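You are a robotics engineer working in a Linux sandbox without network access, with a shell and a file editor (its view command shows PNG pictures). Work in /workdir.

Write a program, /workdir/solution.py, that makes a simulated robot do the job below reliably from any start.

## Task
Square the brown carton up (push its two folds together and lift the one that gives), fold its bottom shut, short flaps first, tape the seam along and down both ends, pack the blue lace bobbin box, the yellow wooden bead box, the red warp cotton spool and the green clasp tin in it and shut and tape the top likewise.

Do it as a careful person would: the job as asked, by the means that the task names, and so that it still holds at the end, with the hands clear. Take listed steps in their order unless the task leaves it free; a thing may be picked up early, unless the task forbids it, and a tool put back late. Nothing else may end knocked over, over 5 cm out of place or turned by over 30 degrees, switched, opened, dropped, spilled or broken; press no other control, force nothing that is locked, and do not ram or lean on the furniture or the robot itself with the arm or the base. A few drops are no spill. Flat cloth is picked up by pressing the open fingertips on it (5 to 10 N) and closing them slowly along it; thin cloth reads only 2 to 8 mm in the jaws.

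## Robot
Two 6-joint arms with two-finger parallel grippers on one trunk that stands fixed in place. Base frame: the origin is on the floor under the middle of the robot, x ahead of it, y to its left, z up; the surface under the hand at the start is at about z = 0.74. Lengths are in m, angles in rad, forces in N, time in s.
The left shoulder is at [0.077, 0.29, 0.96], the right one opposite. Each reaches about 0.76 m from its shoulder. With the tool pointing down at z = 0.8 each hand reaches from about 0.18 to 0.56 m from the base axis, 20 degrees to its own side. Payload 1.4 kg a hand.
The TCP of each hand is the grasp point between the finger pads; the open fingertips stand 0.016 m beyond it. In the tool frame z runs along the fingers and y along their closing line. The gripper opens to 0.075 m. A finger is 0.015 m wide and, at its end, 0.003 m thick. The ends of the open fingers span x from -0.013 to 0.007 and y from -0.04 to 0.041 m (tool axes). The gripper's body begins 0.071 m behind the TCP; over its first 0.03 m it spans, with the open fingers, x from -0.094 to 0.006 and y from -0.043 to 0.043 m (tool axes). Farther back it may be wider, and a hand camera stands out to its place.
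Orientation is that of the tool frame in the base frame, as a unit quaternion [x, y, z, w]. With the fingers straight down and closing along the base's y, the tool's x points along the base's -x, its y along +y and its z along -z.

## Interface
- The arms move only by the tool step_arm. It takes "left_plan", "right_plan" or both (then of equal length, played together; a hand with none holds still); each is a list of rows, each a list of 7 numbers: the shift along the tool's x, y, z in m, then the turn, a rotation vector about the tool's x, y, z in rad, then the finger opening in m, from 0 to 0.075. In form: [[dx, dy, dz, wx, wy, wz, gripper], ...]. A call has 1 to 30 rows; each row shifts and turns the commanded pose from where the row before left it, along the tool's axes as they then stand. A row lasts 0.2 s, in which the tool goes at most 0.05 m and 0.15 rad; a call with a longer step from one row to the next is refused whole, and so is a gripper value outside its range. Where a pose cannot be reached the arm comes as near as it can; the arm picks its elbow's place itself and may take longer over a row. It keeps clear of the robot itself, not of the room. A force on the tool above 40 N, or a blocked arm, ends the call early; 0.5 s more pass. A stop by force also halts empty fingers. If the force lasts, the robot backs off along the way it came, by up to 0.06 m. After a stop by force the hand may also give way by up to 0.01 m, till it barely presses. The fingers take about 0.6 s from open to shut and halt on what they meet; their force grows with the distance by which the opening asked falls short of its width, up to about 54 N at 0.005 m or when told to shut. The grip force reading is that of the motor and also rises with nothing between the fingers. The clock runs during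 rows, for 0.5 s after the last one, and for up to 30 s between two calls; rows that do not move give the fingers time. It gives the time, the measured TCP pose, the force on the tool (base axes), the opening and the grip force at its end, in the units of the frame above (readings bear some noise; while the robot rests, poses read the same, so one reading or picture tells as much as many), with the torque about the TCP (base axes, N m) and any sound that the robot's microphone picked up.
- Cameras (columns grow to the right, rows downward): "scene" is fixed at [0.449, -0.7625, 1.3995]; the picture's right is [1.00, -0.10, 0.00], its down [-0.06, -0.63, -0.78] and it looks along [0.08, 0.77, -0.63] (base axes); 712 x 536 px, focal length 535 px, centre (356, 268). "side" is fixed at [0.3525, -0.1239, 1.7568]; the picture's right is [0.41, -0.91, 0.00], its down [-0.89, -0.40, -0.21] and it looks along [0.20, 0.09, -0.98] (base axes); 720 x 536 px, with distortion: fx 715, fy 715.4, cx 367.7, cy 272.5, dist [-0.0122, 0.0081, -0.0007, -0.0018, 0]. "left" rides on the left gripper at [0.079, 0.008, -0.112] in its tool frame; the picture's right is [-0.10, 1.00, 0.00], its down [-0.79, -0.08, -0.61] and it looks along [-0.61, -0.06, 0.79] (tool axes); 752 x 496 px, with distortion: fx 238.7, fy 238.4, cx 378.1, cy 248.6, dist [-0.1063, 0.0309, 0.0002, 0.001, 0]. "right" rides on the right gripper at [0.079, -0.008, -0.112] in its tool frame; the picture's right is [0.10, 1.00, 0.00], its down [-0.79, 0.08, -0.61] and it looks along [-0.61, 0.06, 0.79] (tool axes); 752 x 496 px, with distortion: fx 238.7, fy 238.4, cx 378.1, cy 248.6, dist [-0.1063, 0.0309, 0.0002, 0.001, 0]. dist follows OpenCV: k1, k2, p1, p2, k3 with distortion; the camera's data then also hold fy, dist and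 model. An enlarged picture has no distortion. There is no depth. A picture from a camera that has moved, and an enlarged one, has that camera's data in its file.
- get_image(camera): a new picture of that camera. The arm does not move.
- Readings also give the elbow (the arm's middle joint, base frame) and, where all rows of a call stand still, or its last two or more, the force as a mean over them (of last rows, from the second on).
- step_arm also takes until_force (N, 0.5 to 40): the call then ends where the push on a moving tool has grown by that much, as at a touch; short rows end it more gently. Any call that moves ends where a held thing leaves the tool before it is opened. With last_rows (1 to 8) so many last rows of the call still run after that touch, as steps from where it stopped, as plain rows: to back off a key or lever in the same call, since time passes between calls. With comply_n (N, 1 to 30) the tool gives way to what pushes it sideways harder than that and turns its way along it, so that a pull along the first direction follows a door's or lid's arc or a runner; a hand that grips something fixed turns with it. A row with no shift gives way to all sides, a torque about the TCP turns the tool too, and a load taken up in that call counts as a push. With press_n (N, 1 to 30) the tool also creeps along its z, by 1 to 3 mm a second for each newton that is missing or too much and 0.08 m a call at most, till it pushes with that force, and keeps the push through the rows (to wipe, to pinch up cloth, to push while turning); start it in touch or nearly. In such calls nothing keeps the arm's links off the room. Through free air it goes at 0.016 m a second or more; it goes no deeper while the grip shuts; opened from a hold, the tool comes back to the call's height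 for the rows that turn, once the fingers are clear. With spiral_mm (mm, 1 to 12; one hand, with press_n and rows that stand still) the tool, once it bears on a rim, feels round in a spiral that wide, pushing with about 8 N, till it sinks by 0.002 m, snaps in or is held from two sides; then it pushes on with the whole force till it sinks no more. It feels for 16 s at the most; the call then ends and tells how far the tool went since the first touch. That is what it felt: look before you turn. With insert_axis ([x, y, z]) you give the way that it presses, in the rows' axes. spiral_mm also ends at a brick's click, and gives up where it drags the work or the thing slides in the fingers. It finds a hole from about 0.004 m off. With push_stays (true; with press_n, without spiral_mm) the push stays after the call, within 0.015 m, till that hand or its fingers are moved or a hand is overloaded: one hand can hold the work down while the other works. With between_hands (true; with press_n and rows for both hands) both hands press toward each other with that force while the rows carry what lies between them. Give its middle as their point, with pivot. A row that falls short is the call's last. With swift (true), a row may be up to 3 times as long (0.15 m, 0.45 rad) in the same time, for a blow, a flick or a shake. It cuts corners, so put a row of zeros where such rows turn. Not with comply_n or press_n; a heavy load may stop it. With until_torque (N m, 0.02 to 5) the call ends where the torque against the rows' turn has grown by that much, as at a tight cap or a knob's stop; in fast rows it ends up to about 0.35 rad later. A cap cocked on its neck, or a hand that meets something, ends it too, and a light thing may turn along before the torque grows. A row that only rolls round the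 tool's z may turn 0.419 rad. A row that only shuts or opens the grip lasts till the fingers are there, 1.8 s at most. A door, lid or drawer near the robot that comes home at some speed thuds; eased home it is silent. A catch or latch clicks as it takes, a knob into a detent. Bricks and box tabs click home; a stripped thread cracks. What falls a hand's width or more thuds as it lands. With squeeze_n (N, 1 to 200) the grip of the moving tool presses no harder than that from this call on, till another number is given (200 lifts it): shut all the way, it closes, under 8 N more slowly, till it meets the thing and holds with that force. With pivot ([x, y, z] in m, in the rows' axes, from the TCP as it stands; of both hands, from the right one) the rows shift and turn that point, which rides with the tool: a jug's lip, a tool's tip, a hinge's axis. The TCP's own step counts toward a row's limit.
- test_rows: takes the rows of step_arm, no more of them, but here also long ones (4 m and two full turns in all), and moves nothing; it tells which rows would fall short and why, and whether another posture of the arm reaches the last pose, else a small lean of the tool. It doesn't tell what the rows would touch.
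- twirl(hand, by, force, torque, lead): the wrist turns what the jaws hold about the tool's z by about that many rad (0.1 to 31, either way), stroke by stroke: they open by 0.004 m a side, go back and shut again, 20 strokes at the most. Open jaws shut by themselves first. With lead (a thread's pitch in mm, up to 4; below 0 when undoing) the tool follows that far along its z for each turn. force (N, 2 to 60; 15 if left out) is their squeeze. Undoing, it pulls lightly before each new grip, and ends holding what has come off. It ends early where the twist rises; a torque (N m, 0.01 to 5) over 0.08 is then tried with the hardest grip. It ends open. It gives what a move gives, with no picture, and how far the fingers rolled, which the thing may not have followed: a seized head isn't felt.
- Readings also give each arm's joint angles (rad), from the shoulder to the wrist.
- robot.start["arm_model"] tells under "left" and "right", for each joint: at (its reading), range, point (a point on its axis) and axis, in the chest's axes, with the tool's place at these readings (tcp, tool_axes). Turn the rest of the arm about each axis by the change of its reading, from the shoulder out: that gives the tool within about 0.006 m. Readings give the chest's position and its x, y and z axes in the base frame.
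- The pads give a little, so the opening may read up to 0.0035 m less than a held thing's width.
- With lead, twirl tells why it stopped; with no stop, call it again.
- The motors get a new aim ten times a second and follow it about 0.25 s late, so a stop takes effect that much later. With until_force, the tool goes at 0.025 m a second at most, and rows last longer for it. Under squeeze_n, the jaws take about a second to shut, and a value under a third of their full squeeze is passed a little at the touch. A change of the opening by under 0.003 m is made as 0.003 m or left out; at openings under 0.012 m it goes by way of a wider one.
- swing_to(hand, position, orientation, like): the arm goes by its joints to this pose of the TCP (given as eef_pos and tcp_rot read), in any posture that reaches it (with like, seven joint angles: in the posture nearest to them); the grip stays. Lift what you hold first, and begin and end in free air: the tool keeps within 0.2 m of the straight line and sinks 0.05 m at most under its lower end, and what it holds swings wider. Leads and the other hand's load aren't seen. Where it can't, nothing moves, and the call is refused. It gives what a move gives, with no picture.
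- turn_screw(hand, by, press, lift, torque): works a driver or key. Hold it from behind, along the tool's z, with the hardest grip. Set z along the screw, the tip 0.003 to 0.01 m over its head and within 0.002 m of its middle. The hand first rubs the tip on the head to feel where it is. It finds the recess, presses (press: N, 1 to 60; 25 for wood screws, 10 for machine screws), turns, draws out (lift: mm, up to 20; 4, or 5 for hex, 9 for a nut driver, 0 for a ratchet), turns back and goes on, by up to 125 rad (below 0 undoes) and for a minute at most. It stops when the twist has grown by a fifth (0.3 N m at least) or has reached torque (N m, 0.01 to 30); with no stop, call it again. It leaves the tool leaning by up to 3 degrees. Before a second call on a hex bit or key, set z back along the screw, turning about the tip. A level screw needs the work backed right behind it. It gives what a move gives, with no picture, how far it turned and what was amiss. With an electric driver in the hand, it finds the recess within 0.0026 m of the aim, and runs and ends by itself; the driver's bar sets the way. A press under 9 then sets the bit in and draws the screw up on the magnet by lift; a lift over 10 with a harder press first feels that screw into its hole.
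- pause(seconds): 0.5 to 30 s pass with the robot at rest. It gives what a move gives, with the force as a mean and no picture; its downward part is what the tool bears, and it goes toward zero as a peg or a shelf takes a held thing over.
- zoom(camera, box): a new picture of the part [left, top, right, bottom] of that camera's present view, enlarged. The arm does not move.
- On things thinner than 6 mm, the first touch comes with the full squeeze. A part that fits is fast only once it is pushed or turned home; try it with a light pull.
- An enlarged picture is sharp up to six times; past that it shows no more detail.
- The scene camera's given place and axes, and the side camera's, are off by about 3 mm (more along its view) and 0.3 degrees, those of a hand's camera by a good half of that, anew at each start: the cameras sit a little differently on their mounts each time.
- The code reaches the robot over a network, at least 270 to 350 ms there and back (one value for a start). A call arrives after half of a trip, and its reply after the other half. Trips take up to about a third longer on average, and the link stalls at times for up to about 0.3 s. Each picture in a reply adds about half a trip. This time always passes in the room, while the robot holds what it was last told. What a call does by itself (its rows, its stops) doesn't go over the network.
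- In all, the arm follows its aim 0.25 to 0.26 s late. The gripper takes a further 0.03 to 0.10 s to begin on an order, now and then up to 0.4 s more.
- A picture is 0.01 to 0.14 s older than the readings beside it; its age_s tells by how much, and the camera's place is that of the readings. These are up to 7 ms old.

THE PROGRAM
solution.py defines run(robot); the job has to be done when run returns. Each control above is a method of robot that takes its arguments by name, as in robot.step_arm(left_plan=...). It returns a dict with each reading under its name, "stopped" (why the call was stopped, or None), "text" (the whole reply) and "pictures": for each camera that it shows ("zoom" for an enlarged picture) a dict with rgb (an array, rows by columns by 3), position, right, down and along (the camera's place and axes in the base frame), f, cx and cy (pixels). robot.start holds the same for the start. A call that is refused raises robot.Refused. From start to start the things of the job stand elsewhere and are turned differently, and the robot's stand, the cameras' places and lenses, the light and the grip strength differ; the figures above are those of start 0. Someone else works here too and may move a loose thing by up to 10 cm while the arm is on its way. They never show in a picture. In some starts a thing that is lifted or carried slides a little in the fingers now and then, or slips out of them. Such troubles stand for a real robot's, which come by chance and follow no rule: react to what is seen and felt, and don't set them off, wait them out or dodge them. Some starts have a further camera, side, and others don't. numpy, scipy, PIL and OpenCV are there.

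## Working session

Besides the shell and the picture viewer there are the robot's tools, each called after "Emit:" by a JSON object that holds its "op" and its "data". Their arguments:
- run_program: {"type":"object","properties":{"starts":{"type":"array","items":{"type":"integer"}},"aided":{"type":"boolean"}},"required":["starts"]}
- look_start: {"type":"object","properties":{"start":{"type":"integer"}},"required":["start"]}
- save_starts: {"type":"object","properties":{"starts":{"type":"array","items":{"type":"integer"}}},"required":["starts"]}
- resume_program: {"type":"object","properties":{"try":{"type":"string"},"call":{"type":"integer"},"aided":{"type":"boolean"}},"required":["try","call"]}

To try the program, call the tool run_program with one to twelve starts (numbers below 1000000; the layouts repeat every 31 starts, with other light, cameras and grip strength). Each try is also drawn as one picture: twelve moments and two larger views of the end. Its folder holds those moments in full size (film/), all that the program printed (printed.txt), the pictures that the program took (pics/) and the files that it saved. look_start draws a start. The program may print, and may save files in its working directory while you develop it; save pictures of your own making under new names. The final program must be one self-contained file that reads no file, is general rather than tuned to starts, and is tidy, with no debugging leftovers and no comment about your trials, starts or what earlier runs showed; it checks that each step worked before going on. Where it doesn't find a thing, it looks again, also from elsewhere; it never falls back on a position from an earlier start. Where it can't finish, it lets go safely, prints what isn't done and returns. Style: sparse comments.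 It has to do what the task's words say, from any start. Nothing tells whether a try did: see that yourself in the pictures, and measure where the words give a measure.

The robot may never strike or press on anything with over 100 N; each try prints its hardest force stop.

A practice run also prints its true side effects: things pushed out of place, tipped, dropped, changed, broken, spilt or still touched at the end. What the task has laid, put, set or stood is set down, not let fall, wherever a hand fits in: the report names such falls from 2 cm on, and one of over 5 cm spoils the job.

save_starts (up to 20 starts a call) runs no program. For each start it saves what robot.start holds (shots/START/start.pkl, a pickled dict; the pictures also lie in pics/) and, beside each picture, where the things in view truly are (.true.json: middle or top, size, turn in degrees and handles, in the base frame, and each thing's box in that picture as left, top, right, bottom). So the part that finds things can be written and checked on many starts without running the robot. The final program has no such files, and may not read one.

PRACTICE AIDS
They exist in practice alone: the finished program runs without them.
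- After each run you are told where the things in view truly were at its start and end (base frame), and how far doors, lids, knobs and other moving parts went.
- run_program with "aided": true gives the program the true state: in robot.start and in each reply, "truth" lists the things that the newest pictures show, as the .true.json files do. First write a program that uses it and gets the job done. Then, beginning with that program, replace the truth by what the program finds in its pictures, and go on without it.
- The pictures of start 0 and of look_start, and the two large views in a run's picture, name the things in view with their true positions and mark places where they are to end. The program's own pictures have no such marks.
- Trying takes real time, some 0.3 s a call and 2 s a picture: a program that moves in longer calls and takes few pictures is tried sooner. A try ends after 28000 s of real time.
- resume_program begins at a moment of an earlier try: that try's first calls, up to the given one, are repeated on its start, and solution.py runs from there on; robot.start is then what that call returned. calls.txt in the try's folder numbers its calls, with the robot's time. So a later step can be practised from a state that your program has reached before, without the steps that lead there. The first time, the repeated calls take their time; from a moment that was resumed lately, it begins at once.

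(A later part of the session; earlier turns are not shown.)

Emit:
{"op": "run_program", "data": {"starts": [50,48,72,59,42,53,36,31,33,38,44,55], "aided": true}}

```text
start 50: the program ran to its end; ended at 1349 s after 751 calls; force stops 0; side effects: none; picture: runs/075_start50/film.png
truly, at the start (base frame, m): brown carton middle [0.374, -0.228, 0.741], turned -153.0 degrees; blue lace bobbin box middle [0.618, 0.063, 0.754], turned 108.0 degrees; brown carton inside top [0.354, -0.188, 0.813], turned -153.0 degrees; yellow wooden bead box middle [0.571, -0.07, 0.758], turned -60.0 degrees; red warp cotton spool middle [0.338, -0.002, 0.761], turned -71.0 degrees; green clasp tin middle [0.481, 0.022, 0.757], turned -154.0 degrees; brown carton back wall middle [0.249, -0.291, 0.75], turned to 178.0 degrees (shut 90.0, open 0.0); brown carton back bottom flap middle [0.211, -0.215, 0.75], turned to 0.0 degrees (shut 90.0, open 0.0); brown carton left wall middle [0.401, -0.215, 0.747], turned to 2.0 degrees (shut 90.0, open 0.0); brown carton back top flap middle [0.288, -0.367, 0.75], turned to 0.0 degrees (shut 90.0, open 0.0); brown carton front bottom flap middle [0.336, -0.152, 0.741], turned to 0.0 degrees (shut 90.0, open 0.0); brown carton right bottom flap middle [0.186, -0.231, 0.744], turned to -0.0 degrees (shut 90.0, open 0.0); brown carton left bottom flap middle [0.364, -0.141, 0.747], turned to 0.0 degrees (shut 90.0, open 0.0); brown carton front top flap middle [0.413, -0.305, 0.741], turned to 0.0 degrees (shut 90.0, open 0.0); brown carton left top flap middle [0.438, -0.288, 0.747], turned to 0.0 degrees (shut 90.0, open 0.0); door middle [0.369, 0.652, 0.999], turned to 0.0 degrees (shut 0.0, open 100.0)
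truly, at the end (base frame, m): brown carton middle [0.469, -0.106, 0.791], turned -37.0 degrees; brown carton back top flap middle [0.407, -0.194, 0.841], turned to 90.2 degrees (shut 90.0, open 0.0); brown carton back wall middle [0.385, -0.222, 0.791], turned to 91.6 degrees (shut 90.0, open 0.0); brown carton right top flap middle [0.479, -0.205, 0.838], turned to 90.0 degrees (shut 90.0, open 0.0); brown carton left top flap middle [0.375, -0.123, 0.838], turned to 90.0 degrees (shut 90.0, open 0.0); brown carton front top flap middle [0.447, -0.134, 0.841], turned to 90.3 degrees (shut 90.0, open 0.0); brown carton left wall middle [0.346, -0.103, 0.791], turned to 88.4 degrees (shut 90.0, open 0.0); brown carton right wall middle [0.508, -0.225, 0.791], turned to 88.4 degrees (shut 90.0, open 0.0); carton leaflet middle [0.528, -0.531, 0.873], turned -130.0 degrees; red tape gun middle [0.103, -0.543, 0.769], turned -13.0 degrees
truly, parts that move: brown carton back wall turns from 90 (shut) to 0 (open) degrees: 178 at the start, 45 to 178 on the way, 91.6 at the end; brown carton back bottom flap turns from 90 (shut) to 0 (open) degrees: 0 at the start, -30.3 to 90.5 on the way, 90 at the end; brown carton left wall turns from 90 (shut) to 0 (open) degrees: 2 at the start, 2 to 135 on the way, 88.4 at the end; brown carton back top flap turns from 90 (shut) to 0 (open) degrees: 0 at the start, -0.6 to 90.4 on the way, 90.2 at the end; brown carton front bottom flap turns from 90 (shut) to 0 (open) degrees: 0 at the start, -1.5 to 90.5 on the way, 90 at the end; brown carton right bottom flap turns from 90 (shut) to 0 (open) degrees: -0 at the start, -0 to 161.5 on the way, 89.7 at the end; brown carton left bottom flap turns from 90 (shut) to 0 (open) degrees: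 0 at the start, 0 to 160.6 on the way, 89.7 at the end; brown carton front top flap turns from 90 (shut) to 0 (open) degrees: 0 at the start, -5 to 90.4 on the way, 90.3 at the end
Setback: the tape gun has slid in the fingers
Setback: the gun has moved
Setback: the tape gun has slid in the fingers

start 48: the program ran to its end; ended at 1376 s after 721 calls; force stops 0; side effects: none; picture: runs/075_start48/film.png
truly, at the start (base frame, m): brown carton middle [0.387, -0.157, 0.741], turned -65.0 degrees; blue lace bobbin box middle [0.375, 0.101, 0.754], turned 76.0 degrees; brown carton inside top [0.346, -0.176, 0.813], turned -65.0 degrees; yellow wooden bead box middle [0.484, 0.027, 0.758], turned -54.0 degrees; red warp cotton spool middle [0.619, -0.105, 0.761], turned -52.0 degrees; green clasp tin middle [0.545, 0.135, 0.757], turned 13.0 degrees; brown carton front bottom flap middle [0.309, -0.193, 0.741], turned to 0.0 degrees (shut 90.0, open 0.0); brown carton left bottom flap middle [0.3, -0.164, 0.747], turned to 0.0 degrees (shut 90.0, open 0.0); brown carton back bottom flap middle [0.369, -0.32, 0.75], turned to 0.0 degrees (shut 90.0, open 0.0); brown carton left wall middle [0.374, -0.129, 0.747], turned to 2.0 degrees (shut 90.0, open 0.0); brown carton back wall middle [0.446, -0.283, 0.75], turned to 178.0 degrees (shut 90.0, open 0.0); brown carton right bottom flap middle [0.385, -0.345, 0.744], turned to -0.0 degrees (shut 90.0, open 0.0); brown carton left top flap middle [0.448, -0.095, 0.747], turned to 0.0 degrees (shut 90.0, open 0.0); brown carton front top flap middle [0.464, -0.12, 0.741], turned to 0.0 degrees (shut 90.0, open 0.0); brown carton back top flap middle [0.523, -0.247, 0.75], turned to 0.0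 degrees (shut 90.0, open 0.0); red tape gun middle [0.465, -0.5, 0.769], turned 16.0 degrees
truly, at the end (base frame, m): brown carton middle [0.472, -0.092, 0.791], turned -39.0 degrees; brown carton back top flap middle [0.406, -0.176, 0.841], turned to 90.2 degrees (shut 90.0, open 0.0); brown carton back wall middle [0.383, -0.204, 0.791], turned to 90.6 degrees (shut 90.0, open 0.0); brown carton right top flap middle [0.479, -0.189, 0.838], turned to 90.0 degrees (shut 90.0, open 0.0); brown carton left top flap middle [0.377, -0.106, 0.838], turned to 90.0 degrees (shut 90.0, open 0.0); brown carton left wall middle [0.349, -0.084, 0.791], turned to 89.4 degrees (shut 90.0, open 0.0); brown carton front top flap middle [0.45, -0.119, 0.841], turned to 90.3 degrees (shut 90.0, open 0.0); brown carton right wall middle [0.507, -0.212, 0.791], turned to 89.4 degrees (shut 90.0, open 0.0); red tape gun middle [0.468, -0.502, 0.769], turned 17.0 degrees
truly, parts that move: brown carton front bottom flap turns from 90 (shut) to 0 (open) degrees: 0 at the start, 0 to 90.5 on the way, 90 at the end; brown carton left bottom flap turns from 90 (shut) to 0 (open) degrees: 0 at the start, 0 to 158.1 on the way, 89.8 at the end; brown carton back bottom flap turns from 90 (shut) to 0 (open) degrees: 0 at the start, -29.7 to 90.5 on the way, 90 at the end; brown carton left wall turns from 90 (shut) to 0 (open) degrees: 2 at the start, 2 to 135 on the way, 89.4 at the end; brown carton back wall turns from 90 (shut) to 0 (open) degrees: 178 at the start, 45 to 178 on the way, 90.6 at the end; brown carton right bottom flap turns from 90 (shut) to 0 (open) degrees: -0 at the start, -0 to 159.9 on the way, 89.7 at the end; brown carton left top flap turns from 90 (shut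) to 0 (open) degrees: 0 at the start, -87.6 to 141.2 on the way, 90 at the end; brown carton front top flap turns from 90 (shut) to 0 (open) degrees: 0 at the start, -3.2 to 90.3 on the way, 90.3 at the end
Setback: the yellow wooden bead box has moved
Setback: the tape does not cover the seam and both ends

start 72: the program ran to its end; ended at 1569 s after 829 calls; force stops 0; side effects: none; picture: runs/075_start72/film.png
truly, at the start (base frame, m): blue lace bobbin box middle [0.423, 0.158, 0.754], turned -23.0 degrees; brown carton inside top [0.366, -0.14, 0.813], turned -75.0 degrees; yellow wooden bead box middle [0.478, 0.045, 0.758], turned 31.0 degrees; red warp cotton spool middle [0.62, 0.122, 0.761], turned -64.0 degrees; green clasp tin middle [0.659, 0.024, 0.757], turned -102.0 degrees; brown carton left bottom flap middle [0.322, -0.121, 0.747], turned to 0.0 degrees (shut 90.0, open 0.0); brown carton front bottom flap middle [0.327, -0.151, 0.741], turned to 0.0 degrees (shut 90.0, open 0.0); brown carton left wall middle [0.402, -0.1, 0.747], turned to 2.0 degrees (shut 90.0, open 0.0); brown carton back bottom flap middle [0.363, -0.286, 0.75], turned to 0.0 degrees (shut 90.0, open 0.0); brown carton back wall middle [0.445, -0.264, 0.75], turned to 178.0 degrees (shut 90.0, open 0.0); brown carton right bottom flap middle [0.374, -0.314, 0.744], turned to -0.0 degrees (shut 90.0, open 0.0); brown carton left top flap middle [0.481, -0.079, 0.747], turned to 0.0 degrees (shut 90.0, open 0.0); brown carton front top flap middle [0.492, -0.107, 0.741], turned to 0.0 degrees (shut 90.0, open 0.0); brown carton right wall middle [0.453, -0.293, 0.744], turned to 2.0 degrees (shut 90.0, open 0.0); brown carton back top flap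 middle [0.528, -0.242, 0.75], turned to 0.0 degrees (shut 90.0, open 0.0); door lever middle [0.139, 0.472, 1.021], turned to -0.0 degrees (shut 0.0, open 40.0)
truly, at the end (base frame, m): brown carton middle [0.483, -0.092, 0.791], turned -43.0 degrees; brown carton back top flap middle [0.411, -0.172, 0.841], turned to 90.3 degrees (shut 90.0, open 0.0); brown carton back wall middle [0.387, -0.198, 0.791], turned to 91.2 degrees (shut 90.0, open 0.0); brown carton right top flap middle [0.483, -0.19, 0.838], turned to 90.0 degrees (shut 90.0, open 0.0); brown carton left top flap middle [0.387, -0.099, 0.838], turned to 90.0 degrees (shut 90.0, open 0.0); brown carton left wall middle [0.361, -0.075, 0.791], turned to 88.8 degrees (shut 90.0, open 0.0); brown carton front top flap middle [0.459, -0.117, 0.841], turned to 90.3 degrees (shut 90.0, open 0.0); brown carton right wall middle [0.509, -0.214, 0.791], turned to 88.8 degrees (shut 90.0, open 0.0); red tape gun middle [0.485, -0.502, 0.769], turned 28.0 degrees; carton leaflet middle [0.782, -0.258, 0.873], turned -93.0 degrees
truly, parts that move: brown carton left bottom flap turns from 90 (shut) to 0 (open) degrees: 0 at the start, 0 to 159.2 on the way, 89.7 at the end; brown carton front bottom flap turns from 90 (shut) to 0 (open) degrees: 0 at the start, 0 to 90.5 on the way, 90 at the end; brown carton left wall turns from 90 (shut) to 0 (open) degrees: 2 at the start, 2 to 135 on the way, 88.8 at the end; brown carton back bottom flap turns from 90 (shut) to 0 (open) degrees: 0 at the start, -30.7 to 90.6 on the way, 90 at the end; brown carton back wall turns from 90 (shut) to 0 (open) degrees: 178 at the start, 45 to 178 on the way, 91.2 at the end; brown carton right bottom flap turns from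 90 (shut) to 0 (open) degrees: -0 at the start, -0 to 160.9 on the way, 89.7 at the end; brown carton left top flap turns from 90 (shut) to 0 (open) degrees: 0 at the start, -92.1 to 141.2 on the way, 90 at the end; brown carton front top flap turns from 90 (shut) to 0 (open) degrees: 0 at the start, -4 to 90.4 on the way, 90.3 at the end
Setback: the yellow wooden bead box slipped from the fingers
Setback: the tape does not cover the seam and both ends
Setback: the yellow wooden bead box slipped from the fingers
Setback: the carton has moved
Setback: the tape does not cover the seam and both ends

start 59: the program ran to its end; ended at 1073 s after 597 calls; force stops 0; side effects: none; picture: runs/075_start59/film.png
truly, at the start (base frame, m): brown carton middle [0.491, -0.046, 0.741], turned -80.0 degrees; blue lace bobbin box middle [0.377, 0.17, 0.754], turned -75.0 degrees; brown carton inside top [0.447, -0.054, 0.813], turned -80.0 degrees; yellow wooden bead box middle [0.61, 0.326, 0.758], turned -130.0 degrees; red warp cotton spool middle [0.459, 0.118, 0.761], turned 93.0 degrees; green clasp tin middle [0.378, 0.304, 0.757], turned 79.0 degrees; brown carton left bottom flap middle [0.405, -0.03, 0.747], turned to 0.0 degrees (shut 90.0, open 0.0); brown carton front bottom flap middle [0.407, -0.061, 0.741], turned to 0.0 degrees (shut 90.0, open 0.0); brown carton back bottom flap middle [0.43, -0.198, 0.75], turned to 0.0 degrees (shut 90.0, open 0.0); brown carton left wall middle [0.486, -0.017, 0.747], turned to 2.0 degrees (shut 90.0, open 0.0); brown carton right bottom flap middle [0.439, -0.228, 0.744], turned to -0.0 degrees (shut 90.0, open 0.0); brown carton back wall middle [0.515, -0.184, 0.75], turned to 178.0 degrees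 (shut 90.0, open 0.0); brown carton right wall middle [0.52, -0.214, 0.744], turned to 2.0 degrees (shut 90.0, open 0.0); brown carton left top flap middle [0.567, -0.003, 0.747], turned to 0.0 degrees (shut 90.0, open 0.0); brown carton front top flap middle [0.575, -0.032, 0.741], turned to 0.0 degrees (shut 90.0, open 0.0); brown carton back top flap middle [0.599, -0.17, 0.75], turned to 0.0 degrees (shut 90.0, open 0.0)
truly, at the end (base frame, m): brown carton middle [0.459, -0.109, 0.791], turned -37.0 degrees; brown carton back top flap middle [0.396, -0.197, 0.841], turned to 90.3 degrees (shut 90.0, open 0.0); brown carton back wall middle [0.375, -0.225, 0.791], turned to 90.6 degrees (shut 90.0, open 0.0); brown carton right top flap middle [0.47, -0.207, 0.838], turned to 90.0 degrees (shut 90.0, open 0.0); brown carton left top flap middle [0.364, -0.128, 0.838], turned to 90.0 degrees (shut 90.0, open 0.0); brown carton front top flap middle [0.438, -0.138, 0.841], turned to 90.3 degrees (shut 90.0, open 0.0); brown carton left wall middle [0.336, -0.107, 0.791], turned to 89.4 degrees (shut 90.0, open 0.0); brown carton right wall middle [0.499, -0.228, 0.791], turned to 89.4 degrees (shut 90.0, open 0.0); brown carton right bottom flap middle [0.47, -0.207, 0.745], turned to 89.7 degrees (shut 90.0, open 0.0); red tape gun middle [0.509, -0.416, 0.769], turned -9.0 degrees
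truly, parts that move: brown carton left bottom flap turns from 90 (shut) to 0 (open) degrees: 0 at the start, 0 to 159.1 on the way, 89.7 at the end; brown carton front bottom flap turns from 90 (shut) to 0 (open) degrees: 0 at the start, 0 to 90.5 on the way, 90 at the end; brown carton back bottom flap turns from 90 (shut) to 0 (open) degrees: 0 at the start, -30.1 to 90.4 on the way, 90 at the end; brown carton left wall turns from 90 (shut) to 0 (open) degrees: 2 at the start, 2 to 135 on the way, 89.4 at the end; brown carton right bottom flap turns from 90 (shut) to 0 (open) degrees: -0 at the start, -0 to 158.8 on the way, 89.7 at the end; brown carton back wall turns from 90 (shut) to 0 (open) degrees: 178 at the start, 45 to 178 on the way, 90.6 at the end; brown carton right wall turns from 90 (shut) to 0 (open) degrees: 2 at the start, 2 to 135 on the way, 89.4 at the end; brown carton left top flap turns from 90 (shut) to 0 (open) degrees: 0 at the start, -89.6 to 141.1 on the way, 90 at the end
Setback: the green clasp tin slipped from the fingers

start 42: the program ran to its end; ended at 709 s after 432 calls; force stops 0; side effects: none; picture: runs/075_start42/film.png
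truly, at the start (base frame, m): brown carton middle [0.347, -0.068, 0.741], turned -62.0 degrees; blue lace bobbin box middle [0.335, 0.132, 0.754], turned 88.0 degrees; brown carton inside top [0.308, -0.089, 0.813], turned -62.0 degrees; yellow wooden bead box middle [0.514, 0.153, 0.758], turned -101.0 degrees; red warp cotton spool middle [0.409, 0.252, 0.761], turned -138.0 degrees; green clasp tin middle [0.43, 0.094, 0.757], turned -116.0 degrees; brown carton left wall middle [0.333, -0.041, 0.747], turned to 2.0 degrees (shut 90.0, open 0.0); brown carton left bottom flap middle [0.261, -0.08, 0.747], turned to 0.0 degrees (shut 90.0, open 0.0); brown carton front bottom flap middle [0.272, -0.108, 0.741], turned to 0.0 degrees (shut 90.0, open 0.0); brown carton left top flap middle [0.405, -0.002, 0.747], turned to 0.0 degrees (shut 90.0, open 0.0); brown carton front top flap middle [0.423, -0.027, 0.741], turned to 0.0 degrees (shut 90.0, open 0.0); brown carton back wall middle [0.413, -0.191, 0.75], turned to 178.0 degrees (shut 90.0, open 0.0); brown carton back bottom flap middle [0.338, -0.231, 0.75], turned to 0.0 degrees (shut 90.0, open 0.0); brown carton right wall middle [0.428, -0.218, 0.744], turned to 2.0 degrees (shut 90.0, open 0.0); brown carton back top flap middle [0.489, -0.151, 0.75], turned to 0.0 degrees (shut 90.0, open 0.0); brown carton right bottom flap middle [0.355, -0.256, 0.744], turned to -0.0 degrees (shut 90.0, open 0.0)
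truly, at the end (base frame, m): brown carton middle [0.372, -0.192, 0.86], turned -46.0 degrees; blue lace bobbin box middle [0.537, 0.246, 0.754], turned -179.0 degrees; brown carton inside top [0.424, -0.143, 0.905], turned -46.0 degrees; yellow wooden bead box middle [0.514, 0.153, 0.758], turned -101.0 degrees; red warp cotton spool middle [0.409, 0.252, 0.761], turned -138.0 degrees; green clasp tin middle [0.464, 0.322, 0.758], turned 119.0 degrees; brown carton front bottom flap middle [0.393, -0.172, 0.932], turned to 53.3 degrees (shut 90.0, open 0.0); brown carton left bottom flap middle [0.379, -0.098, 0.903], turned to 96.0 degrees (shut 90.0, open 0.0); brown carton back bottom flap middle [0.459, -0.117, 0.932], turned to 53.5 degrees (shut 90.0, open 0.0); brown carton right bottom flap middle [0.473, -0.191, 0.907], turned to 90.5 degrees (shut 90.0, open 0.0); brown carton left wall middle [0.356, -0.072, 0.86], turned to 87.2 degrees (shut 90.0, open 0.0); brown carton back wall middle [0.48, -0.098, 0.86], turned to 92.8 degrees (shut 90.0, open 0.0); brown carton right wall middle [0.496, -0.218, 0.86], turned to 87.2 degrees (shut 90.0, open 0.0); brown carton front top flap middle [0.372, -0.192, 0.775], turned to 0.6 degrees (shut 90.0, open 0.0); brown carton left top flap middle [0.356, -0.072, 0.778], turned to 0.0 degrees (shut 90.0, open 0.0); door lever middle [0.089, 0.522, 1.021], turned to -0.0 degrees (shut 0.0, open 40.0)
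truly, parts that move: brown carton left wall turns from 90 (shut) to 0 (open) degrees: 2 at the start, 2 to 135 on the way, 87.2 at the end; brown carton left bottom flap turns from 90 (shut) to 0 (open) degrees: 0 at the start, 0 to 160.5 on the way, 96 at the end; brown carton front bottom flap turns from 90 (shut) to 0 (open) degrees: 0 at the start, 0 to 90.5 on the way, 53.3 at the end; brown carton left top flap turns from 90 (shut) to 0 (open) degrees: 0 at the start, 0 to 0 on the way, 0 at the end; brown carton front top flap turns from 90 (shut) to 0 (open) degrees: 0 at the start, -3.1 to 1.7 on the way, 0.6 at the end; brown carton back wall turns from 90 (shut) to 0 (open) degrees: 178 at the start, 45 to 178 on the way, 92.8 at the end; brown carton back bottom flap turns from 90 (shut) to 0 (open) degrees: 0 at the start, -29.8 to 90.7 on the way, 53.5 at the end; brown carton right wall turns from 90 (shut) to 0 (open) degrees: 2 at the start, 2 to 135 on the way, 87.2 at the end
Setback: the tape does not cover the seam and both ends
Setback: the gun slipped from the fingers
Setback: the gun has moved
Setback: the gun has moved
Setback: the tape gun has slid in the fingers
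While letting go: the gun slipped from the fingers
Setback: the gun is nowhere to be seen
Setback: the gun is nowhere to be seen
Setback: the gun is nowhere to be seen
Not done (the gun is nowhere to be seen): tape the bottom; change ends; turn the carton over; open the top; pack the blue lace bobbin box; pack the yellow wooden bead box; pack the red warp cotton spool; pack the green clasp tin; fold the top shut; tape the top; put the tape gun back

start 53: the program ran to its end; ended at 1125 s after 642 calls; force stops 0; side effects: none; picture: runs/075_start53/film.png
truly, at the start (base frame, m): brown carton middle [0.387, -0.086, 0.741], turned -81.0 degrees; blue lace bobbin box middle [0.359, 0.193, 0.754], turned 101.0 degrees; brown carton inside top [0.343, -0.093, 0.813], turned -81.0 degrees; yellow wooden bead box middle [0.384, 0.344, 0.758], turned 86.0 degrees; red warp cotton spool middle [0.496, 0.129, 0.761], turned -48.0 degrees; green clasp tin middle [0.596, 0.299, 0.757], turned 81.0 degrees; brown carton left bottom flap middle [0.302, -0.069, 0.747], turned to 0.0 degrees (shut 90.0, open 0.0); brown carton front bottom flap middle [0.303, -0.099, 0.741], turned to 0.0 degrees (shut 90.0, open 0.0); brown carton left wall middle [0.383, -0.056, 0.747], turned to 2.0 degrees (shut 90.0, open 0.0); brown carton back bottom flap middle [0.324, -0.237, 0.75], turned to 0.0 degrees (shut 90.0, open 0.0); brown carton left top flap middle [0.464, -0.043, 0.747], turned to 0.0 degrees (shut 90.0, open 0.0); brown carton front top flap middle [0.472, -0.073, 0.741], turned to 0.0 degrees (shut 90.0, open 0.0); brown carton back wall middle [0.409, -0.224, 0.75], turned to 178.0 degrees (shut 90.0, open 0.0); brown carton right bottom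 flap middle [0.332, -0.266, 0.744], turned to -0.0 degrees (shut 90.0, open 0.0); brown carton right wall middle [0.413, -0.254, 0.744], turned to 2.0 degrees (shut 90.0, open 0.0); brown carton back top flap middle [0.493, -0.211, 0.75], turned to 0.0 degrees (shut 90.0, open 0.0)
truly, at the end (base frame, m): brown carton middle [0.474, -0.099, 0.791], turned -42.0 degrees; brown carton back top flap middle [0.404, -0.18, 0.841], turned to 90.3 degrees (shut 90.0, open 0.0); brown carton back wall middle [0.38, -0.207, 0.791], turned to 90.8 degrees (shut 90.0, open 0.0); brown carton right top flap middle [0.476, -0.197, 0.838], turned to 90.0 degrees (shut 90.0, open 0.0); brown carton left top flap middle [0.378, -0.108, 0.838], turned to 90.0 degrees (shut 90.0, open 0.0); brown carton left wall middle [0.352, -0.085, 0.791], turned to 89.2 degrees (shut 90.0, open 0.0); brown carton front top flap middle [0.451, -0.125, 0.841], turned to 90.3 degrees (shut 90.0, open 0.0); brown carton right wall middle [0.503, -0.221, 0.791], turned to 89.2 degrees (shut 90.0, open 0.0); brown carton back bottom flap middle [0.404, -0.18, 0.741], turned to 90.0 degrees (shut 90.0, open 0.0); red tape gun middle [0.465, -0.451, 0.769], turned 14.0 degrees; carton leaflet middle [0.736, -0.073, 0.873], turned -78.0 degrees
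truly, parts that move: brown carton left bottom flap turns from 90 (shut) to 0 (open) degrees: 0 at the start, 0 to 158 on the way, 89.7 at the end; brown carton front bottom flap turns from 90 (shut) to 0 (open) degrees: 0 at the start, 0 to 90.5 on the way, 90 at the end; brown carton left wall turns from 90 (shut) to 0 (open) degrees: 2 at the start, 2 to 135 on the way, 89.2 at the end; brown carton back bottom flap turns from 90 (shut) to 0 (open) degrees: 0 at the start, -30.2 to 90.4 on the way, 90 at the end; brown carton left top flap turns from 90 (shut) to 0 (open) degrees: 0 at the start, -91.4 to 141.2 on the way, 90 at the end; brown carton front top flap turns from 90 (shut) to 0 (open) degrees: 0 at the start, -3.6 to 90.4 on the way, 90.3 at the end; brown carton back wall turns from 90 (shut) to 0 (open) degrees: 178 at the start, 45 to 178 on the way, 90.8 at the end; brown carton right bottom flap turns from 90 (shut) to 0 (open) degrees: -0 at the start, -0 to 159 on the way, 89.7 at the end
Setback: the tape gun has slid in the fingers
Setback: the yellow wooden bead box slipped from the fingers

start 36: the program ran to its end; ended at 1110 s after 633 calls; force stops 0; side effects: none; picture: runs/075_start36/film.png
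truly, at the start (base frame, m): blue lace bobbin box middle [0.41, 0.165, 0.754], turned 71.0 degrees; brown carton inside top [0.411, -0.088, 0.813], turned -107.0 degrees; yellow wooden bead box middle [0.639, -0.003, 0.758], turned 157.0 degrees; red warp cotton spool middle [0.552, 0.099, 0.761], turned 39.0 degrees; green clasp tin middle [0.538, 0.205, 0.757], turned 111.0 degrees; brown carton front bottom flap middle [0.372, -0.076, 0.741], turned to 0.0 degrees (shut 90.0, open 0.0); brown carton back bottom flap middle [0.331, -0.21, 0.75], turned to 0.0 degrees (shut 90.0, open 0.0); brown carton left bottom flap middle [0.384, -0.049, 0.747], turned to 0.0 degrees (shut 90.0, open 0.0); brown carton right bottom flap middle [0.325, -0.24, 0.744], turned to -0.0 degrees (shut 90.0, open 0.0); brown carton back wall middle [0.413, -0.235, 0.75], turned to 178.0 degrees (shut 90.0, open 0.0); brown carton left wall middle [0.463, -0.073, 0.747], turned to 2.0 degrees (shut 90.0, open 0.0); brown carton right wall middle [0.404, -0.264, 0.744], turned to 2.0 degrees (shut 90.0, open 0.0); brown carton front top flap middle [0.535, -0.126, 0.741], turned to 0.0 degrees (shut 90.0, open 0.0); brown carton back top flap middle [0.494, -0.26, 0.75], turned to 0.0 degrees (shut 90.0, open 0.0); brown carton left top flap middle [0.541, -0.097, 0.747], turned to 0.0 degrees (shut 90.0, open 0.0); brown carton right top flap middle [0.482, -0.288, 0.744], turned to -0.0 degrees (shut 90.0, open 0.0)
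truly, at the end (base frame, m): brown carton middle [0.464, -0.113, 0.791], turned -38.0 degrees; brown carton back top flap middle [0.398, -0.198, 0.841], turned to 90.2 degrees (shut 90.0, open 0.0); brown carton back wall middle [0.376, -0.226, 0.791], turned to 90.9 degrees (shut 90.0, open 0.0); brown carton right top flap middle [0.472, -0.211, 0.838], turned to 90.0 degrees (shut 90.0, open 0.0); brown carton left top flap middle [0.369, -0.128, 0.838], turned to 90.0 degrees (shut 90.0, open 0.0); brown carton front top flap middle [0.442, -0.141, 0.841], turned to 90.3 degrees (shut 90.0, open 0.0); brown carton left wall middle [0.34, -0.106, 0.791], turned to 89.1 degrees (shut 90.0, open 0.0); brown carton right wall middle [0.5, -0.233, 0.791], turned to 89.1 degrees (shut 90.0, open 0.0); red tape gun middle [0.549, -0.525, 0.769], turned 30.0 degrees
truly, parts that move: brown carton front bottom flap turns from 90 (shut) to 0 (open) degrees: 0 at the start, 0 to 90.5 on the way, 90 at the end; brown carton back bottom flap turns from 90 (shut) to 0 (open) degrees: 0 at the start, -29.2 to 90.5 on the way, 90 at the end; brown carton left bottom flap turns from 90 (shut) to 0 (open) degrees: 0 at the start, 0 to 159.5 on the way, 89.7 at the end; brown carton right bottom flap turns from 90 (shut) to 0 (open) degrees: -0 at the start, -0 to 162.4 on the way, 89.7 at the end; brown carton back wall turns from 90 (shut) to 0 (open) degrees: 178 at the start, 45 to 178 on the way, 90.9 at the end; brown carton left wall turns from 90 (shut) to 0 (open) degrees: 2 at the start, 2 to 135 on the way, 89.1 at the end; brown carton right wall turns from 90 (shut) to 0 (open) degrees: 2 at the start, 2 to 135 on the way, 89.1 at the end; brown carton front top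 flap turns from 90 (shut) to 0 (open) degrees: 0 at the start, -3.4 to 90.4 on the way, 90.3 at the end
Setback: a short flap stays up

start 31: the program ran to its end; ended at 1286 s after 719 calls; force stops 1, the hardest at 40 N; side effects: none; picture: runs/075_start31/film.png
truly, at the start (base frame, m): brown carton middle [0.512, -0.134, 0.741], turned -60.0 degrees; blue lace bobbin box middle [0.439, 0.221, 0.754], turned -117.0 degrees; brown carton inside top [0.474, -0.157, 0.813], turned -60.0 degrees; yellow wooden bead box middle [0.544, 0.144, 0.758], turned -2.0 degrees; red warp cotton spool middle [0.566, 0.259, 0.761], turned 95.0 degrees; green clasp tin middle [0.684, -0.053, 0.757], turned -70.0 degrees; brown carton left bottom flap middle [0.426, -0.149, 0.747], turned to 0.0 degrees (shut 90.0, open 0.0); brown carton front bottom flap middle [0.439, -0.177, 0.741], turned to 0.0 degrees (shut 90.0, open 0.0); brown carton left wall middle [0.497, -0.108, 0.747], turned to 2.0 degrees (shut 90.0, open 0.0); brown carton left top flap middle [0.568, -0.067, 0.747], turned to 0.0 degrees (shut 90.0, open 0.0); brown carton back bottom flap middle [0.509, -0.298, 0.75], turned to 0.0 degrees (shut 90.0, open 0.0); brown carton front top flap middle [0.586, -0.091, 0.741], turned to 0.0 degrees (shut 90.0, open 0.0); brown carton right bottom flap middle [0.527, -0.322, 0.744], turned to -0.0 degrees (shut 90.0, open 0.0); brown carton back wall middle [0.583, -0.255, 0.75], turned to 178.0 degrees (shut 90.0, open 0.0); brown carton right wall middle [0.598, -0.281, 0.744], turned to 2.0 degrees (shut 90.0, open 0.0); brown carton back top flap middle [0.657, -0.212, 0.75], turned to 0.0 degrees (shut 90.0, open 0.0)
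truly, at the end (base frame, m): brown carton middle [0.475, -0.092, 0.791], turned -42.0 degrees; brown carton back top flap middle [0.404, -0.173, 0.841], turned to 90.2 degrees (shut 90.0, open 0.0); brown carton back wall middle [0.381, -0.2, 0.791], turned to 90.9 degrees (shut 90.0, open 0.0); brown carton right top flap middle [0.477, -0.19, 0.838], turned to 90.0 degrees (shut 90.0, open 0.0); brown carton left top flap middle [0.379, -0.102, 0.838], turned to 90.0 degrees (shut 90.0, open 0.0); brown carton left wall middle [0.352, -0.078, 0.791], turned to 89.1 degrees (shut 90.0, open 0.0); brown carton front top flap middle [0.451, -0.118, 0.841], turned to 90.3 degrees (shut 90.0, open 0.0); brown carton right wall middle [0.503, -0.214, 0.791], turned to 89.1 degrees (shut 90.0, open 0.0); brown carton back bottom flap middle [0.404, -0.173, 0.741], turned to 90.0 degrees (shut 90.0, open 0.0); red tape gun middle [0.526, -0.526, 0.769], turned 8.0 degrees
truly, parts that move: brown carton left bottom flap turns from 90 (shut) to 0 (open) degrees: 0 at the start, 0 to 159 on the way, 89.7 at the end; brown carton front bottom flap turns from 90 (shut) to 0 (open) degrees: 0 at the start, 0 to 90.5 on the way, 90 at the end; brown carton left wall turns from 90 (shut) to 0 (open) degrees: 2 at the start, 2 to 135 on the way, 89.1 at the end; brown carton left top flap turns from 90 (shut) to 0 (open) degrees: 0 at the start, -92.3 to 141.4 on the way, 90 at the end; brown carton back bottom flap turns from 90 (shut) to 0 (open) degrees: 0 at the start, -29.8 to 90.4 on the way, 90 at the end; brown carton front top flap turns from 90 (shut) to 0 (open) degrees: 0 at the start, -3 to 90.3 on the way, 90.3 at the end; brown carton right bottom flap turns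 from 90 (shut) to 0 (open) degrees: -0 at the start, -0 to 158.2 on the way, 89.7 at the end; brown carton back wall turns from 90 (shut) to 0 (open) degrees: 178 at the start, 45 to 178 on the way, 90.9 at the end
Setback: the yellow wooden bead box has moved
Setback: an arm was stopped: stopped in row 4 (right hand): the force on the tool passed its limit at 40 N (the readings are from after the stop); the commanded pose is now the measured one
Setback: a long flap stays up

start 33: the program ran to its end; ended at 1126 s after 634 calls; force stops 0; side effects: none; picture: runs/075_start33/film.png
truly, at the start (base frame, m): brown carton middle [0.417, -0.023, 0.741], turned -127.0 degrees; blue lace bobbin box middle [0.315, 0.297, 0.754], turned 145.0 degrees; brown carton inside top [0.381, 0.003, 0.813], turned -127.0 degrees; yellow wooden bead box middle [0.545, 0.171, 0.758], turned -116.0 degrees; red warp cotton spool middle [0.425, 0.178, 0.761], turned 88.0 degrees; green clasp tin middle [0.479, 0.269, 0.757], turned -60.0 degrees; brown carton back bottom flap middle [0.265, -0.085, 0.75], turned to 0.0 degrees (shut 90.0, open 0.0); brown carton right bottom flap middle [0.249, -0.111, 0.744], turned to -0.0 degrees (shut 90.0, open 0.0); brown carton back wall middle [0.333, -0.136, 0.75], turned to 178.0 degrees (shut 90.0, open 0.0); brown carton front bottom flap middle [0.348, 0.027, 0.741], turned to 0.0 degrees (shut 90.0, open 0.0); brown carton right wall middle [0.315, -0.16, 0.744], turned to 2.0 degrees (shut 90.0, open 0.0); brown carton left bottom flap middle [0.369, 0.05, 0.747], turned to 0.0 degrees (shut 90.0, open 0.0); brown carton left wall middle [0.434, 0.001, 0.747], turned to 2.0 degrees (shut 90.0, open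 0.0); brown carton back top flap middle [0.402, -0.187, 0.75], turned to 0.0 degrees (shut 90.0, open 0.0); brown carton right top flap middle [0.381, -0.209, 0.744], turned to -0.0 degrees (shut 90.0, open 0.0); brown carton front top flap middle [0.485, -0.074, 0.741], turned to 0.0 degrees (shut 90.0, open 0.0)
truly, at the end (base frame, m): brown carton middle [0.46, -0.101, 0.791], turned -37.0 degrees; brown carton back top flap middle [0.397, -0.189, 0.841], turned to 90.2 degrees (shut 90.0, open 0.0); brown carton back wall middle [0.376, -0.217, 0.791], turned to 90.6 degrees (shut 90.0, open 0.0); brown carton right top flap middle [0.471, -0.199, 0.838], turned to 90.0 degrees (shut 90.0, open 0.0); brown carton left top flap middle [0.365, -0.12, 0.838], turned to 90.0 degrees (shut 90.0, open 0.0); brown carton front top flap middle [0.439, -0.13, 0.841], turned to 90.3 degrees (shut 90.0, open 0.0); brown carton left wall middle [0.336, -0.099, 0.791], turned to 89.4 degrees (shut 90.0, open 0.0); brown carton right wall middle [0.499, -0.22, 0.791], turned to 89.4 degrees (shut 90.0, open 0.0); red tape gun middle [0.452, -0.389, 0.769], turned 19.0 degrees; brown carton back bottom flap middle [0.397, -0.189, 0.741], turned to 90.0 degrees (shut 90.0, open 0.0)
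truly, parts that move: brown carton back bottom flap turns from 90 (shut) to 0 (open) degrees: 0 at the start, -30.8 to 90.4 on the way, 90 at the end; brown carton right bottom flap turns from 90 (shut) to 0 (open) degrees: -0 at the start, -0 to 159.5 on the way, 89.7 at the end; brown carton back wall turns from 90 (shut) to 0 (open) degrees: 178 at the start, 45 to 178 on the way, 90.6 at the end; brown carton front bottom flap turns from 90 (shut) to 0 (open) degrees: 0 at the start, 0 to 90.5 on the way, 90 at the end; brown carton right wall turns from 90 (shut) to 0 (open) degrees: 2 at the start, 2 to 135 on the way, 89.4 at the end; brown carton left bottom flap turns from 90 (shut) to 0 (open) degrees: 0 at the start, 0 to 159.9 on the way, 89.7 at the end; brown carton left wall turns from 90 (shut) to 0 (open) degrees: 2 at the start, 2 to 135 on the way, 89.4 at the end; brown carton back top flap turns from 90 (shut) to 0 (open) degrees: 0 at the start, -1 to 90.4 on the way, 90.2 at the end
Setback: a long flap stays up

start 38: the program ran to its end; ended at 711 s after 453 calls; force stops 0; side effects: none; picture: runs/075_start38/film.png
truly, at the start (base frame, m): blue lace bobbin box middle [0.33, 0.065, 0.754], turned -85.0 degrees; brown carton inside top [0.45, -0.15, 0.813], turned -90.0 degrees; yellow wooden bead box middle [0.613, 0.13, 0.758], turned 71.0 degrees; red warp cotton spool middle [0.526, -0.003, 0.761], turned 175.0 degrees; green clasp tin middle [0.459, 0.214, 0.757], turned 23.0 degrees; brown carton left bottom flap middle [0.413, -0.12, 0.747], turned to 0.0 degrees (shut 90.0, open 0.0); brown carton front bottom flap middle [0.41, -0.15, 0.741], turned to 0.0 degrees (shut 90.0, open 0.0); brown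 carton back bottom flap middle [0.409, -0.29, 0.75], turned to 0.0 degrees (shut 90.0, open 0.0); brown carton left wall middle [0.495, -0.12, 0.747], turned to 2.0 degrees (shut 90.0, open 0.0); brown carton right bottom flap middle [0.413, -0.32, 0.744], turned to -0.0 degrees (shut 90.0, open 0.0); brown carton back wall middle [0.495, -0.29, 0.75], turned to 178.0 degrees (shut 90.0, open 0.0); brown carton right wall middle [0.495, -0.32, 0.744], turned to 2.0 degrees (shut 90.0, open 0.0); brown carton left top flap middle [0.577, -0.12, 0.747], turned to 0.0 degrees (shut 90.0, open 0.0); brown carton front top flap middle [0.58, -0.15, 0.741], turned to 0.0 degrees (shut 90.0, open 0.0); brown carton back top flap middle [0.58, -0.29, 0.75], turned to 0.0 degrees (shut 90.0, open 0.0); brown carton right top flap middle [0.577, -0.32, 0.744], turned to -0.0 degrees (shut 90.0, open 0.0)
truly, at the end (base frame, m): brown carton middle [0.379, -0.2, 0.86], turned -44.0 degrees; blue lace bobbin box middle [0.47, 0.305, 0.754], turned 0.0 degrees; brown carton inside top [0.429, -0.149, 0.905], turned -44.0 degrees; yellow wooden bead box middle [0.613, 0.13, 0.758], turned 71.0 degrees; red warp cotton spool middle [0.542, 0.221, 0.761], turned 129.0 degrees; green clasp tin middle [0.459, 0.214, 0.757], turned 23.0 degrees; brown carton front bottom flap middle [0.399, -0.179, 0.932], turned to 53.3 degrees (shut 90.0, open 0.0); brown carton left bottom flap middle [0.383, -0.106, 0.904], turned to 94.3 degrees (shut 90.0, open 0.0); brown carton back bottom flap middle [0.464, -0.122, 0.931], turned to 53.6 degrees (shut 90.0, open 0.0); brown carton right bottom flap middle [0.48, -0.196, 0.907], turned to 90.6 degrees (shut 90.0, open 0.0); brown carton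 left wall middle [0.359, -0.08, 0.86], turned to 87.2 degrees (shut 90.0, open 0.0); door lever middle [0.189, 0.472, 1.021], turned to -0.0 degrees (shut 0.0, open 40.0); brown carton back wall middle [0.484, -0.102, 0.86], turned to 92.8 degrees (shut 90.0, open 0.0); brown carton right wall middle [0.504, -0.222, 0.86], turned to 87.2 degrees (shut 90.0, open 0.0); brown carton front top flap middle [0.379, -0.199, 0.775], turned to 1.0 degrees (shut 90.0, open 0.0); brown carton left top flap middle [0.359, -0.08, 0.778], turned to 0.0 degrees (shut 90.0, open 0.0)
truly, parts that move: brown carton left bottom flap turns from 90 (shut) to 0 (open) degrees: 0 at the start, 0 to 157.1 on the way, 94.3 at the end; brown carton front bottom flap turns from 90 (shut) to 0 (open) degrees: 0 at the start, 0 to 90.4 on the way, 53.3 at the end; brown carton back bottom flap turns from 90 (shut) to 0 (open) degrees: 0 at the start, -30.6 to 90.9 on the way, 53.6 at the end; brown carton left wall turns from 90 (shut) to 0 (open) degrees: 2 at the start, 2 to 135 on the way, 87.2 at the end; brown carton right bottom flap turns from 90 (shut) to 0 (open) degrees: -0 at the start, -0 to 159.7 on the way, 90.6 at the end; brown carton back wall turns from 90 (shut) to 0 (open) degrees: 178 at the start, 45 to 178 on the way, 92.8 at the end; brown carton right wall turns from 90 (shut) to 0 (open) degrees: 2 at the start, 2 to 135 on the way, 87.2 at the end; brown carton left top flap turns from 90 (shut) to 0 (open) degrees: 0 at the start, 0 to 0 on the way, 0 at the end
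Setback: the tape does not cover the seam and both ends
Setback: the gun slipped from the fingers
Setback: the gun is nowhere to be seen
Setback: the gun is nowhere to be seen
Setback: the gun is nowhere to be seen
Setback: the gun is nowhere to be seen
Setback: the gun is nowhere to be seen
Setback: the gun is nowhere to be seen
Not done (the gun is nowhere to be seen): tape the bottom; change ends; turn the carton over; open the top; pack the blue lace bobbin box; pack the yellow wooden bead box; pack the red warp cotton spool; pack the green clasp tin; fold the top shut; tape the top; put the tape gun back

start 44: the program ran to its end; ended at 827 s after 504 calls; force stops 0; side effects: none; picture: runs/075_start44/film.png
truly, at the start (base frame, m): brown carton middle [0.484, -0.016, 0.741], turned -96.0 degrees; blue lace bobbin box middle [0.739, 0.235, 0.754], turned -136.0 degrees; brown carton inside top [0.44, -0.012, 0.813], turned -96.0 degrees; yellow wooden bead box middle [0.546, 0.38, 0.758], turned 141.0 degrees; red warp cotton spool middle [0.361, 0.244, 0.761], turned 152.0 degrees; green clasp tin middle [0.569, 0.167, 0.757], turned -127.0 degrees; brown carton front bottom flap middle [0.399, -0.008, 0.741], turned to 0.0 degrees (shut 90.0, open 0.0); brown carton left bottom flap middle [0.406, 0.022, 0.747], turned to 0.0 degrees (shut 90.0, open 0.0); brown carton back bottom flap middle [0.385, -0.147, 0.75], turned to 0.0 degrees (shut 90.0, open 0.0); brown carton right bottom flap middle [0.386, -0.177, 0.744], turned to -0.0 degrees (shut 90.0, open 0.0); brown carton left wall middle [0.487, 0.014, 0.747], turned to 2.0 degrees (shut 90.0, open 0.0); brown carton back wall middle [0.47, -0.155, 0.75], turned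 to 178.0 degrees (shut 90.0, open 0.0); brown carton right wall middle [0.468, -0.185, 0.744], turned to 2.0 degrees (shut 90.0, open 0.0); brown carton left top flap middle [0.569, 0.006, 0.747], turned to 0.0 degrees (shut 90.0, open 0.0); brown carton front top flap middle [0.569, -0.024, 0.741], turned to 0.0 degrees (shut 90.0, open 0.0); brown carton back top flap middle [0.556, -0.164, 0.75], turned to 0.0 degrees (shut 90.0, open 0.0)
truly, at the end (base frame, m): brown carton middle [0.372, -0.204, 0.86], turned -45.0 degrees; blue lace bobbin box middle [0.739, 0.235, 0.754], turned -136.0 degrees; brown carton inside top [0.423, -0.153, 0.905], turned -45.0 degrees; yellow wooden bead box middle [0.546, 0.38, 0.758], turned 141.0 degrees; red warp cotton spool middle [0.361, 0.244, 0.761], turned 152.0 degrees; green clasp tin middle [0.569, 0.167, 0.757], turned -127.0 degrees; brown carton front bottom flap middle [0.393, -0.183, 0.932], turned to 53.3 degrees (shut 90.0, open 0.0); brown carton left bottom flap middle [0.377, -0.109, 0.903], turned to 96.6 degrees (shut 90.0, open 0.0); brown carton back bottom flap middle [0.458, -0.127, 0.932], turned to 53.4 degrees (shut 90.0, open 0.0); brown carton right bottom flap middle [0.473, -0.201, 0.904], turned to 95.5 degrees (shut 90.0, open 0.0); brown carton left wall middle [0.353, -0.083, 0.86], turned to 87.2 degrees (shut 90.0, open 0.0); brown carton back wall middle [0.478, -0.107, 0.86], turned to 92.8 degrees (shut 90.0, open 0.0); brown carton right wall middle [0.497, -0.227, 0.86], turned to 87.2 degrees (shut 90.0, open 0.0); brown carton front top flap middle [0.373, -0.203, 0.775], turned to 0.9 degrees (shut 90.0, open 0.0); brown carton left top flap middle [0.353, -0.083, 0.778], turned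 to 0.0 degrees (shut 90.0, open 0.0); brown carton back top flap middle [0.478, -0.107, 0.775], turned to 0.1 degrees (shut 90.0, open 0.0)
truly, parts that move: brown carton front bottom flap turns from 90 (shut) to 0 (open) degrees: 0 at the start, 0 to 90.5 on the way, 53.3 at the end; brown carton left bottom flap turns from 90 (shut) to 0 (open) degrees: 0 at the start, 0 to 160.4 on the way, 96.6 at the end; brown carton back bottom flap turns from 90 (shut) to 0 (open) degrees: 0 at the start, -30.6 to 90.6 on the way, 53.4 at the end; brown carton right bottom flap turns from 90 (shut) to 0 (open) degrees: -0 at the start, -0 to 162 on the way, 95.5 at the end; brown carton left wall turns from 90 (shut) to 0 (open) degrees: 2 at the start, 2 to 135 on the way, 87.2 at the end; brown carton back wall turns from 90 (shut) to 0 (open) degrees: 178 at the start, 45 to 178 on the way, 92.8 at the end; brown carton right wall turns from 90 (shut) to 0 (open) degrees: 2 at the start, 2 to 135 on the way, 87.2 at the end; brown carton left top flap turns from 90 (shut) to 0 (open) degrees: 0 at the start, 0 to 0 on the way, 0 at the end
Setback: a short flap stays up
Setback: the tape does not cover the seam and both ends
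Setback: the tape does not cover the seam and both ends
Setback: the gun slipped from the fingers
Setback: the gun is nowhere to be seen
Setback: the gun is nowhere to be seen
Setback: the gun is nowhere to be seen
Setback: the gun is nowhere to be seen
Setback: the gun is nowhere to be seen
Not done (the gun is nowhere to be seen): tape the bottom; change ends; turn the carton over; open the top; pack the blue lace bobbin box; pack the yellow wooden bead box; pack the red warp cotton spool; pack the green clasp tin; fold the top shut; tape the top; put the tape gun back

start 55: the program ran to its end; ended at 1342 s after 770 calls; force stops 0; side effects: none; picture: runs/075_start55/film.png
truly, at the start (base frame, m): blue lace bobbin box middle [0.352, 0.221, 0.754], turned -176.0 degrees; brown carton inside top [0.35, -0.1, 0.813], turned -90.0 degrees; yellow wooden bead box middle [0.601, 0.135, 0.758], turned -154.0 degrees; red warp cotton spool middle [0.259, 0.109, 0.761], turned -59.0 degrees; green clasp tin middle [0.489, 0.201, 0.757], turned -168.0 degrees; brown carton back wall middle [0.395, -0.24, 0.75], turned to 178.0 degrees (shut 90.0, open 0.0); brown carton back bottom flap middle [0.309, -0.24, 0.75], turned to 0.0 degrees (shut 90.0, open 0.0); brown carton front bottom flap middle [0.31, -0.1, 0.741], turned to 0.0 degrees (shut 90.0, open 0.0); brown carton left wall middle [0.395, -0.07, 0.747], turned to 2.0 degrees (shut 90.0, open 0.0); brown carton left bottom flap middle [0.313, -0.07, 0.747], turned to 0.0 degrees (shut 90.0, open 0.0); brown carton right wall middle [0.395, -0.27, 0.744], turned to 2.0 degrees (shut 90.0, open 0.0); brown carton right bottom flap middle [0.313, -0.27, 0.744], turned to -0.0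 degrees (shut 90.0, open 0.0); brown carton back top flap middle [0.48, -0.24, 0.75], turned to 0.0 degrees (shut 90.0, open 0.0); brown carton front top flap middle [0.48, -0.1, 0.741], turned to 0.0 degrees (shut 90.0, open 0.0); brown carton left top flap middle [0.477, -0.07, 0.747], turned to 0.0 degrees (shut 90.0, open 0.0); brown carton right top flap middle [0.477, -0.27, 0.744], turned to -0.0 degrees (shut 90.0, open 0.0)
truly, at the end (base frame, m): brown carton middle [0.47, -0.093, 0.791], turned -43.0 degrees; brown carton back top flap middle [0.398, -0.173, 0.841], turned to 90.2 degrees (shut 90.0, open 0.0); brown carton back wall middle [0.374, -0.199, 0.791], turned to 90.9 degrees (shut 90.0, open 0.0); brown carton right top flap middle [0.47, -0.191, 0.838], turned to 90.0 degrees (shut 90.0, open 0.0); brown carton left top flap middle [0.374, -0.101, 0.838], turned to 90.0 degrees (shut 90.0, open 0.0); brown carton left wall middle [0.347, -0.077, 0.791], turned to 89.1 degrees (shut 90.0, open 0.0); brown carton front top flap middle [0.446, -0.119, 0.841], turned to 90.3 degrees (shut 90.0, open 0.0); brown carton right wall middle [0.496, -0.215, 0.791], turned to 89.1 degrees (shut 90.0, open 0.0); brown carton back bottom flap middle [0.398, -0.173, 0.741], turned to 90.0 degrees (shut 90.0, open 0.0); red tape gun middle [0.414, -0.493, 0.769], turned 10.0 degrees; carton leaflet middle [0.764, -0.17, 0.873], turned -90.0 degrees
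truly, parts that move: brown carton back wall turns from 90 (shut) to 0 (open) degrees: 178 at the start, 45 to 178 on the way, 90.9 at the end; brown carton back bottom flap turns from 90 (shut) to 0 (open) degrees: 0 at the start, -30.6 to 90.4 on the way, 90 at the end; brown carton front bottom flap turns from 90 (shut) to 0 (open) degrees: 0 at the start, 0 to 90.4 on the way, 90 at the end; brown carton left wall turns from 90 (shut) to 0 (open) degrees: 2 at the start, 2 to 135 on the way, 89.1 at the end; brown carton left bottom flap turns from 90 (shut) to 0 (open) degrees: 0 at the start, -0.1 to 157.8 on the way, 89.7 at the end; brown carton right wall turns from 90 (shut) to 0 (open) degrees: 2 at the start, 2 to 135 on the way, 89.1 at the end; brown carton right bottom flap turns from 90 (shut) to 0 (open) degrees: -0 at the start, -0 to 159.8 on the way, 89.7 at the end; brown carton back top flap turns from 90 (shut) to 0 (open) degrees: 0 at the start, -0.1 to 90.3 on the way, 90.2 at the end
Setback: the tape gun has slid in the fingers
Setback: the tape gun has slid in the fingers
Setback: the gun has moved
Setback: the gun slipped from the fingers
Setback: the yellow wooden bead box slipped from the fingers
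```

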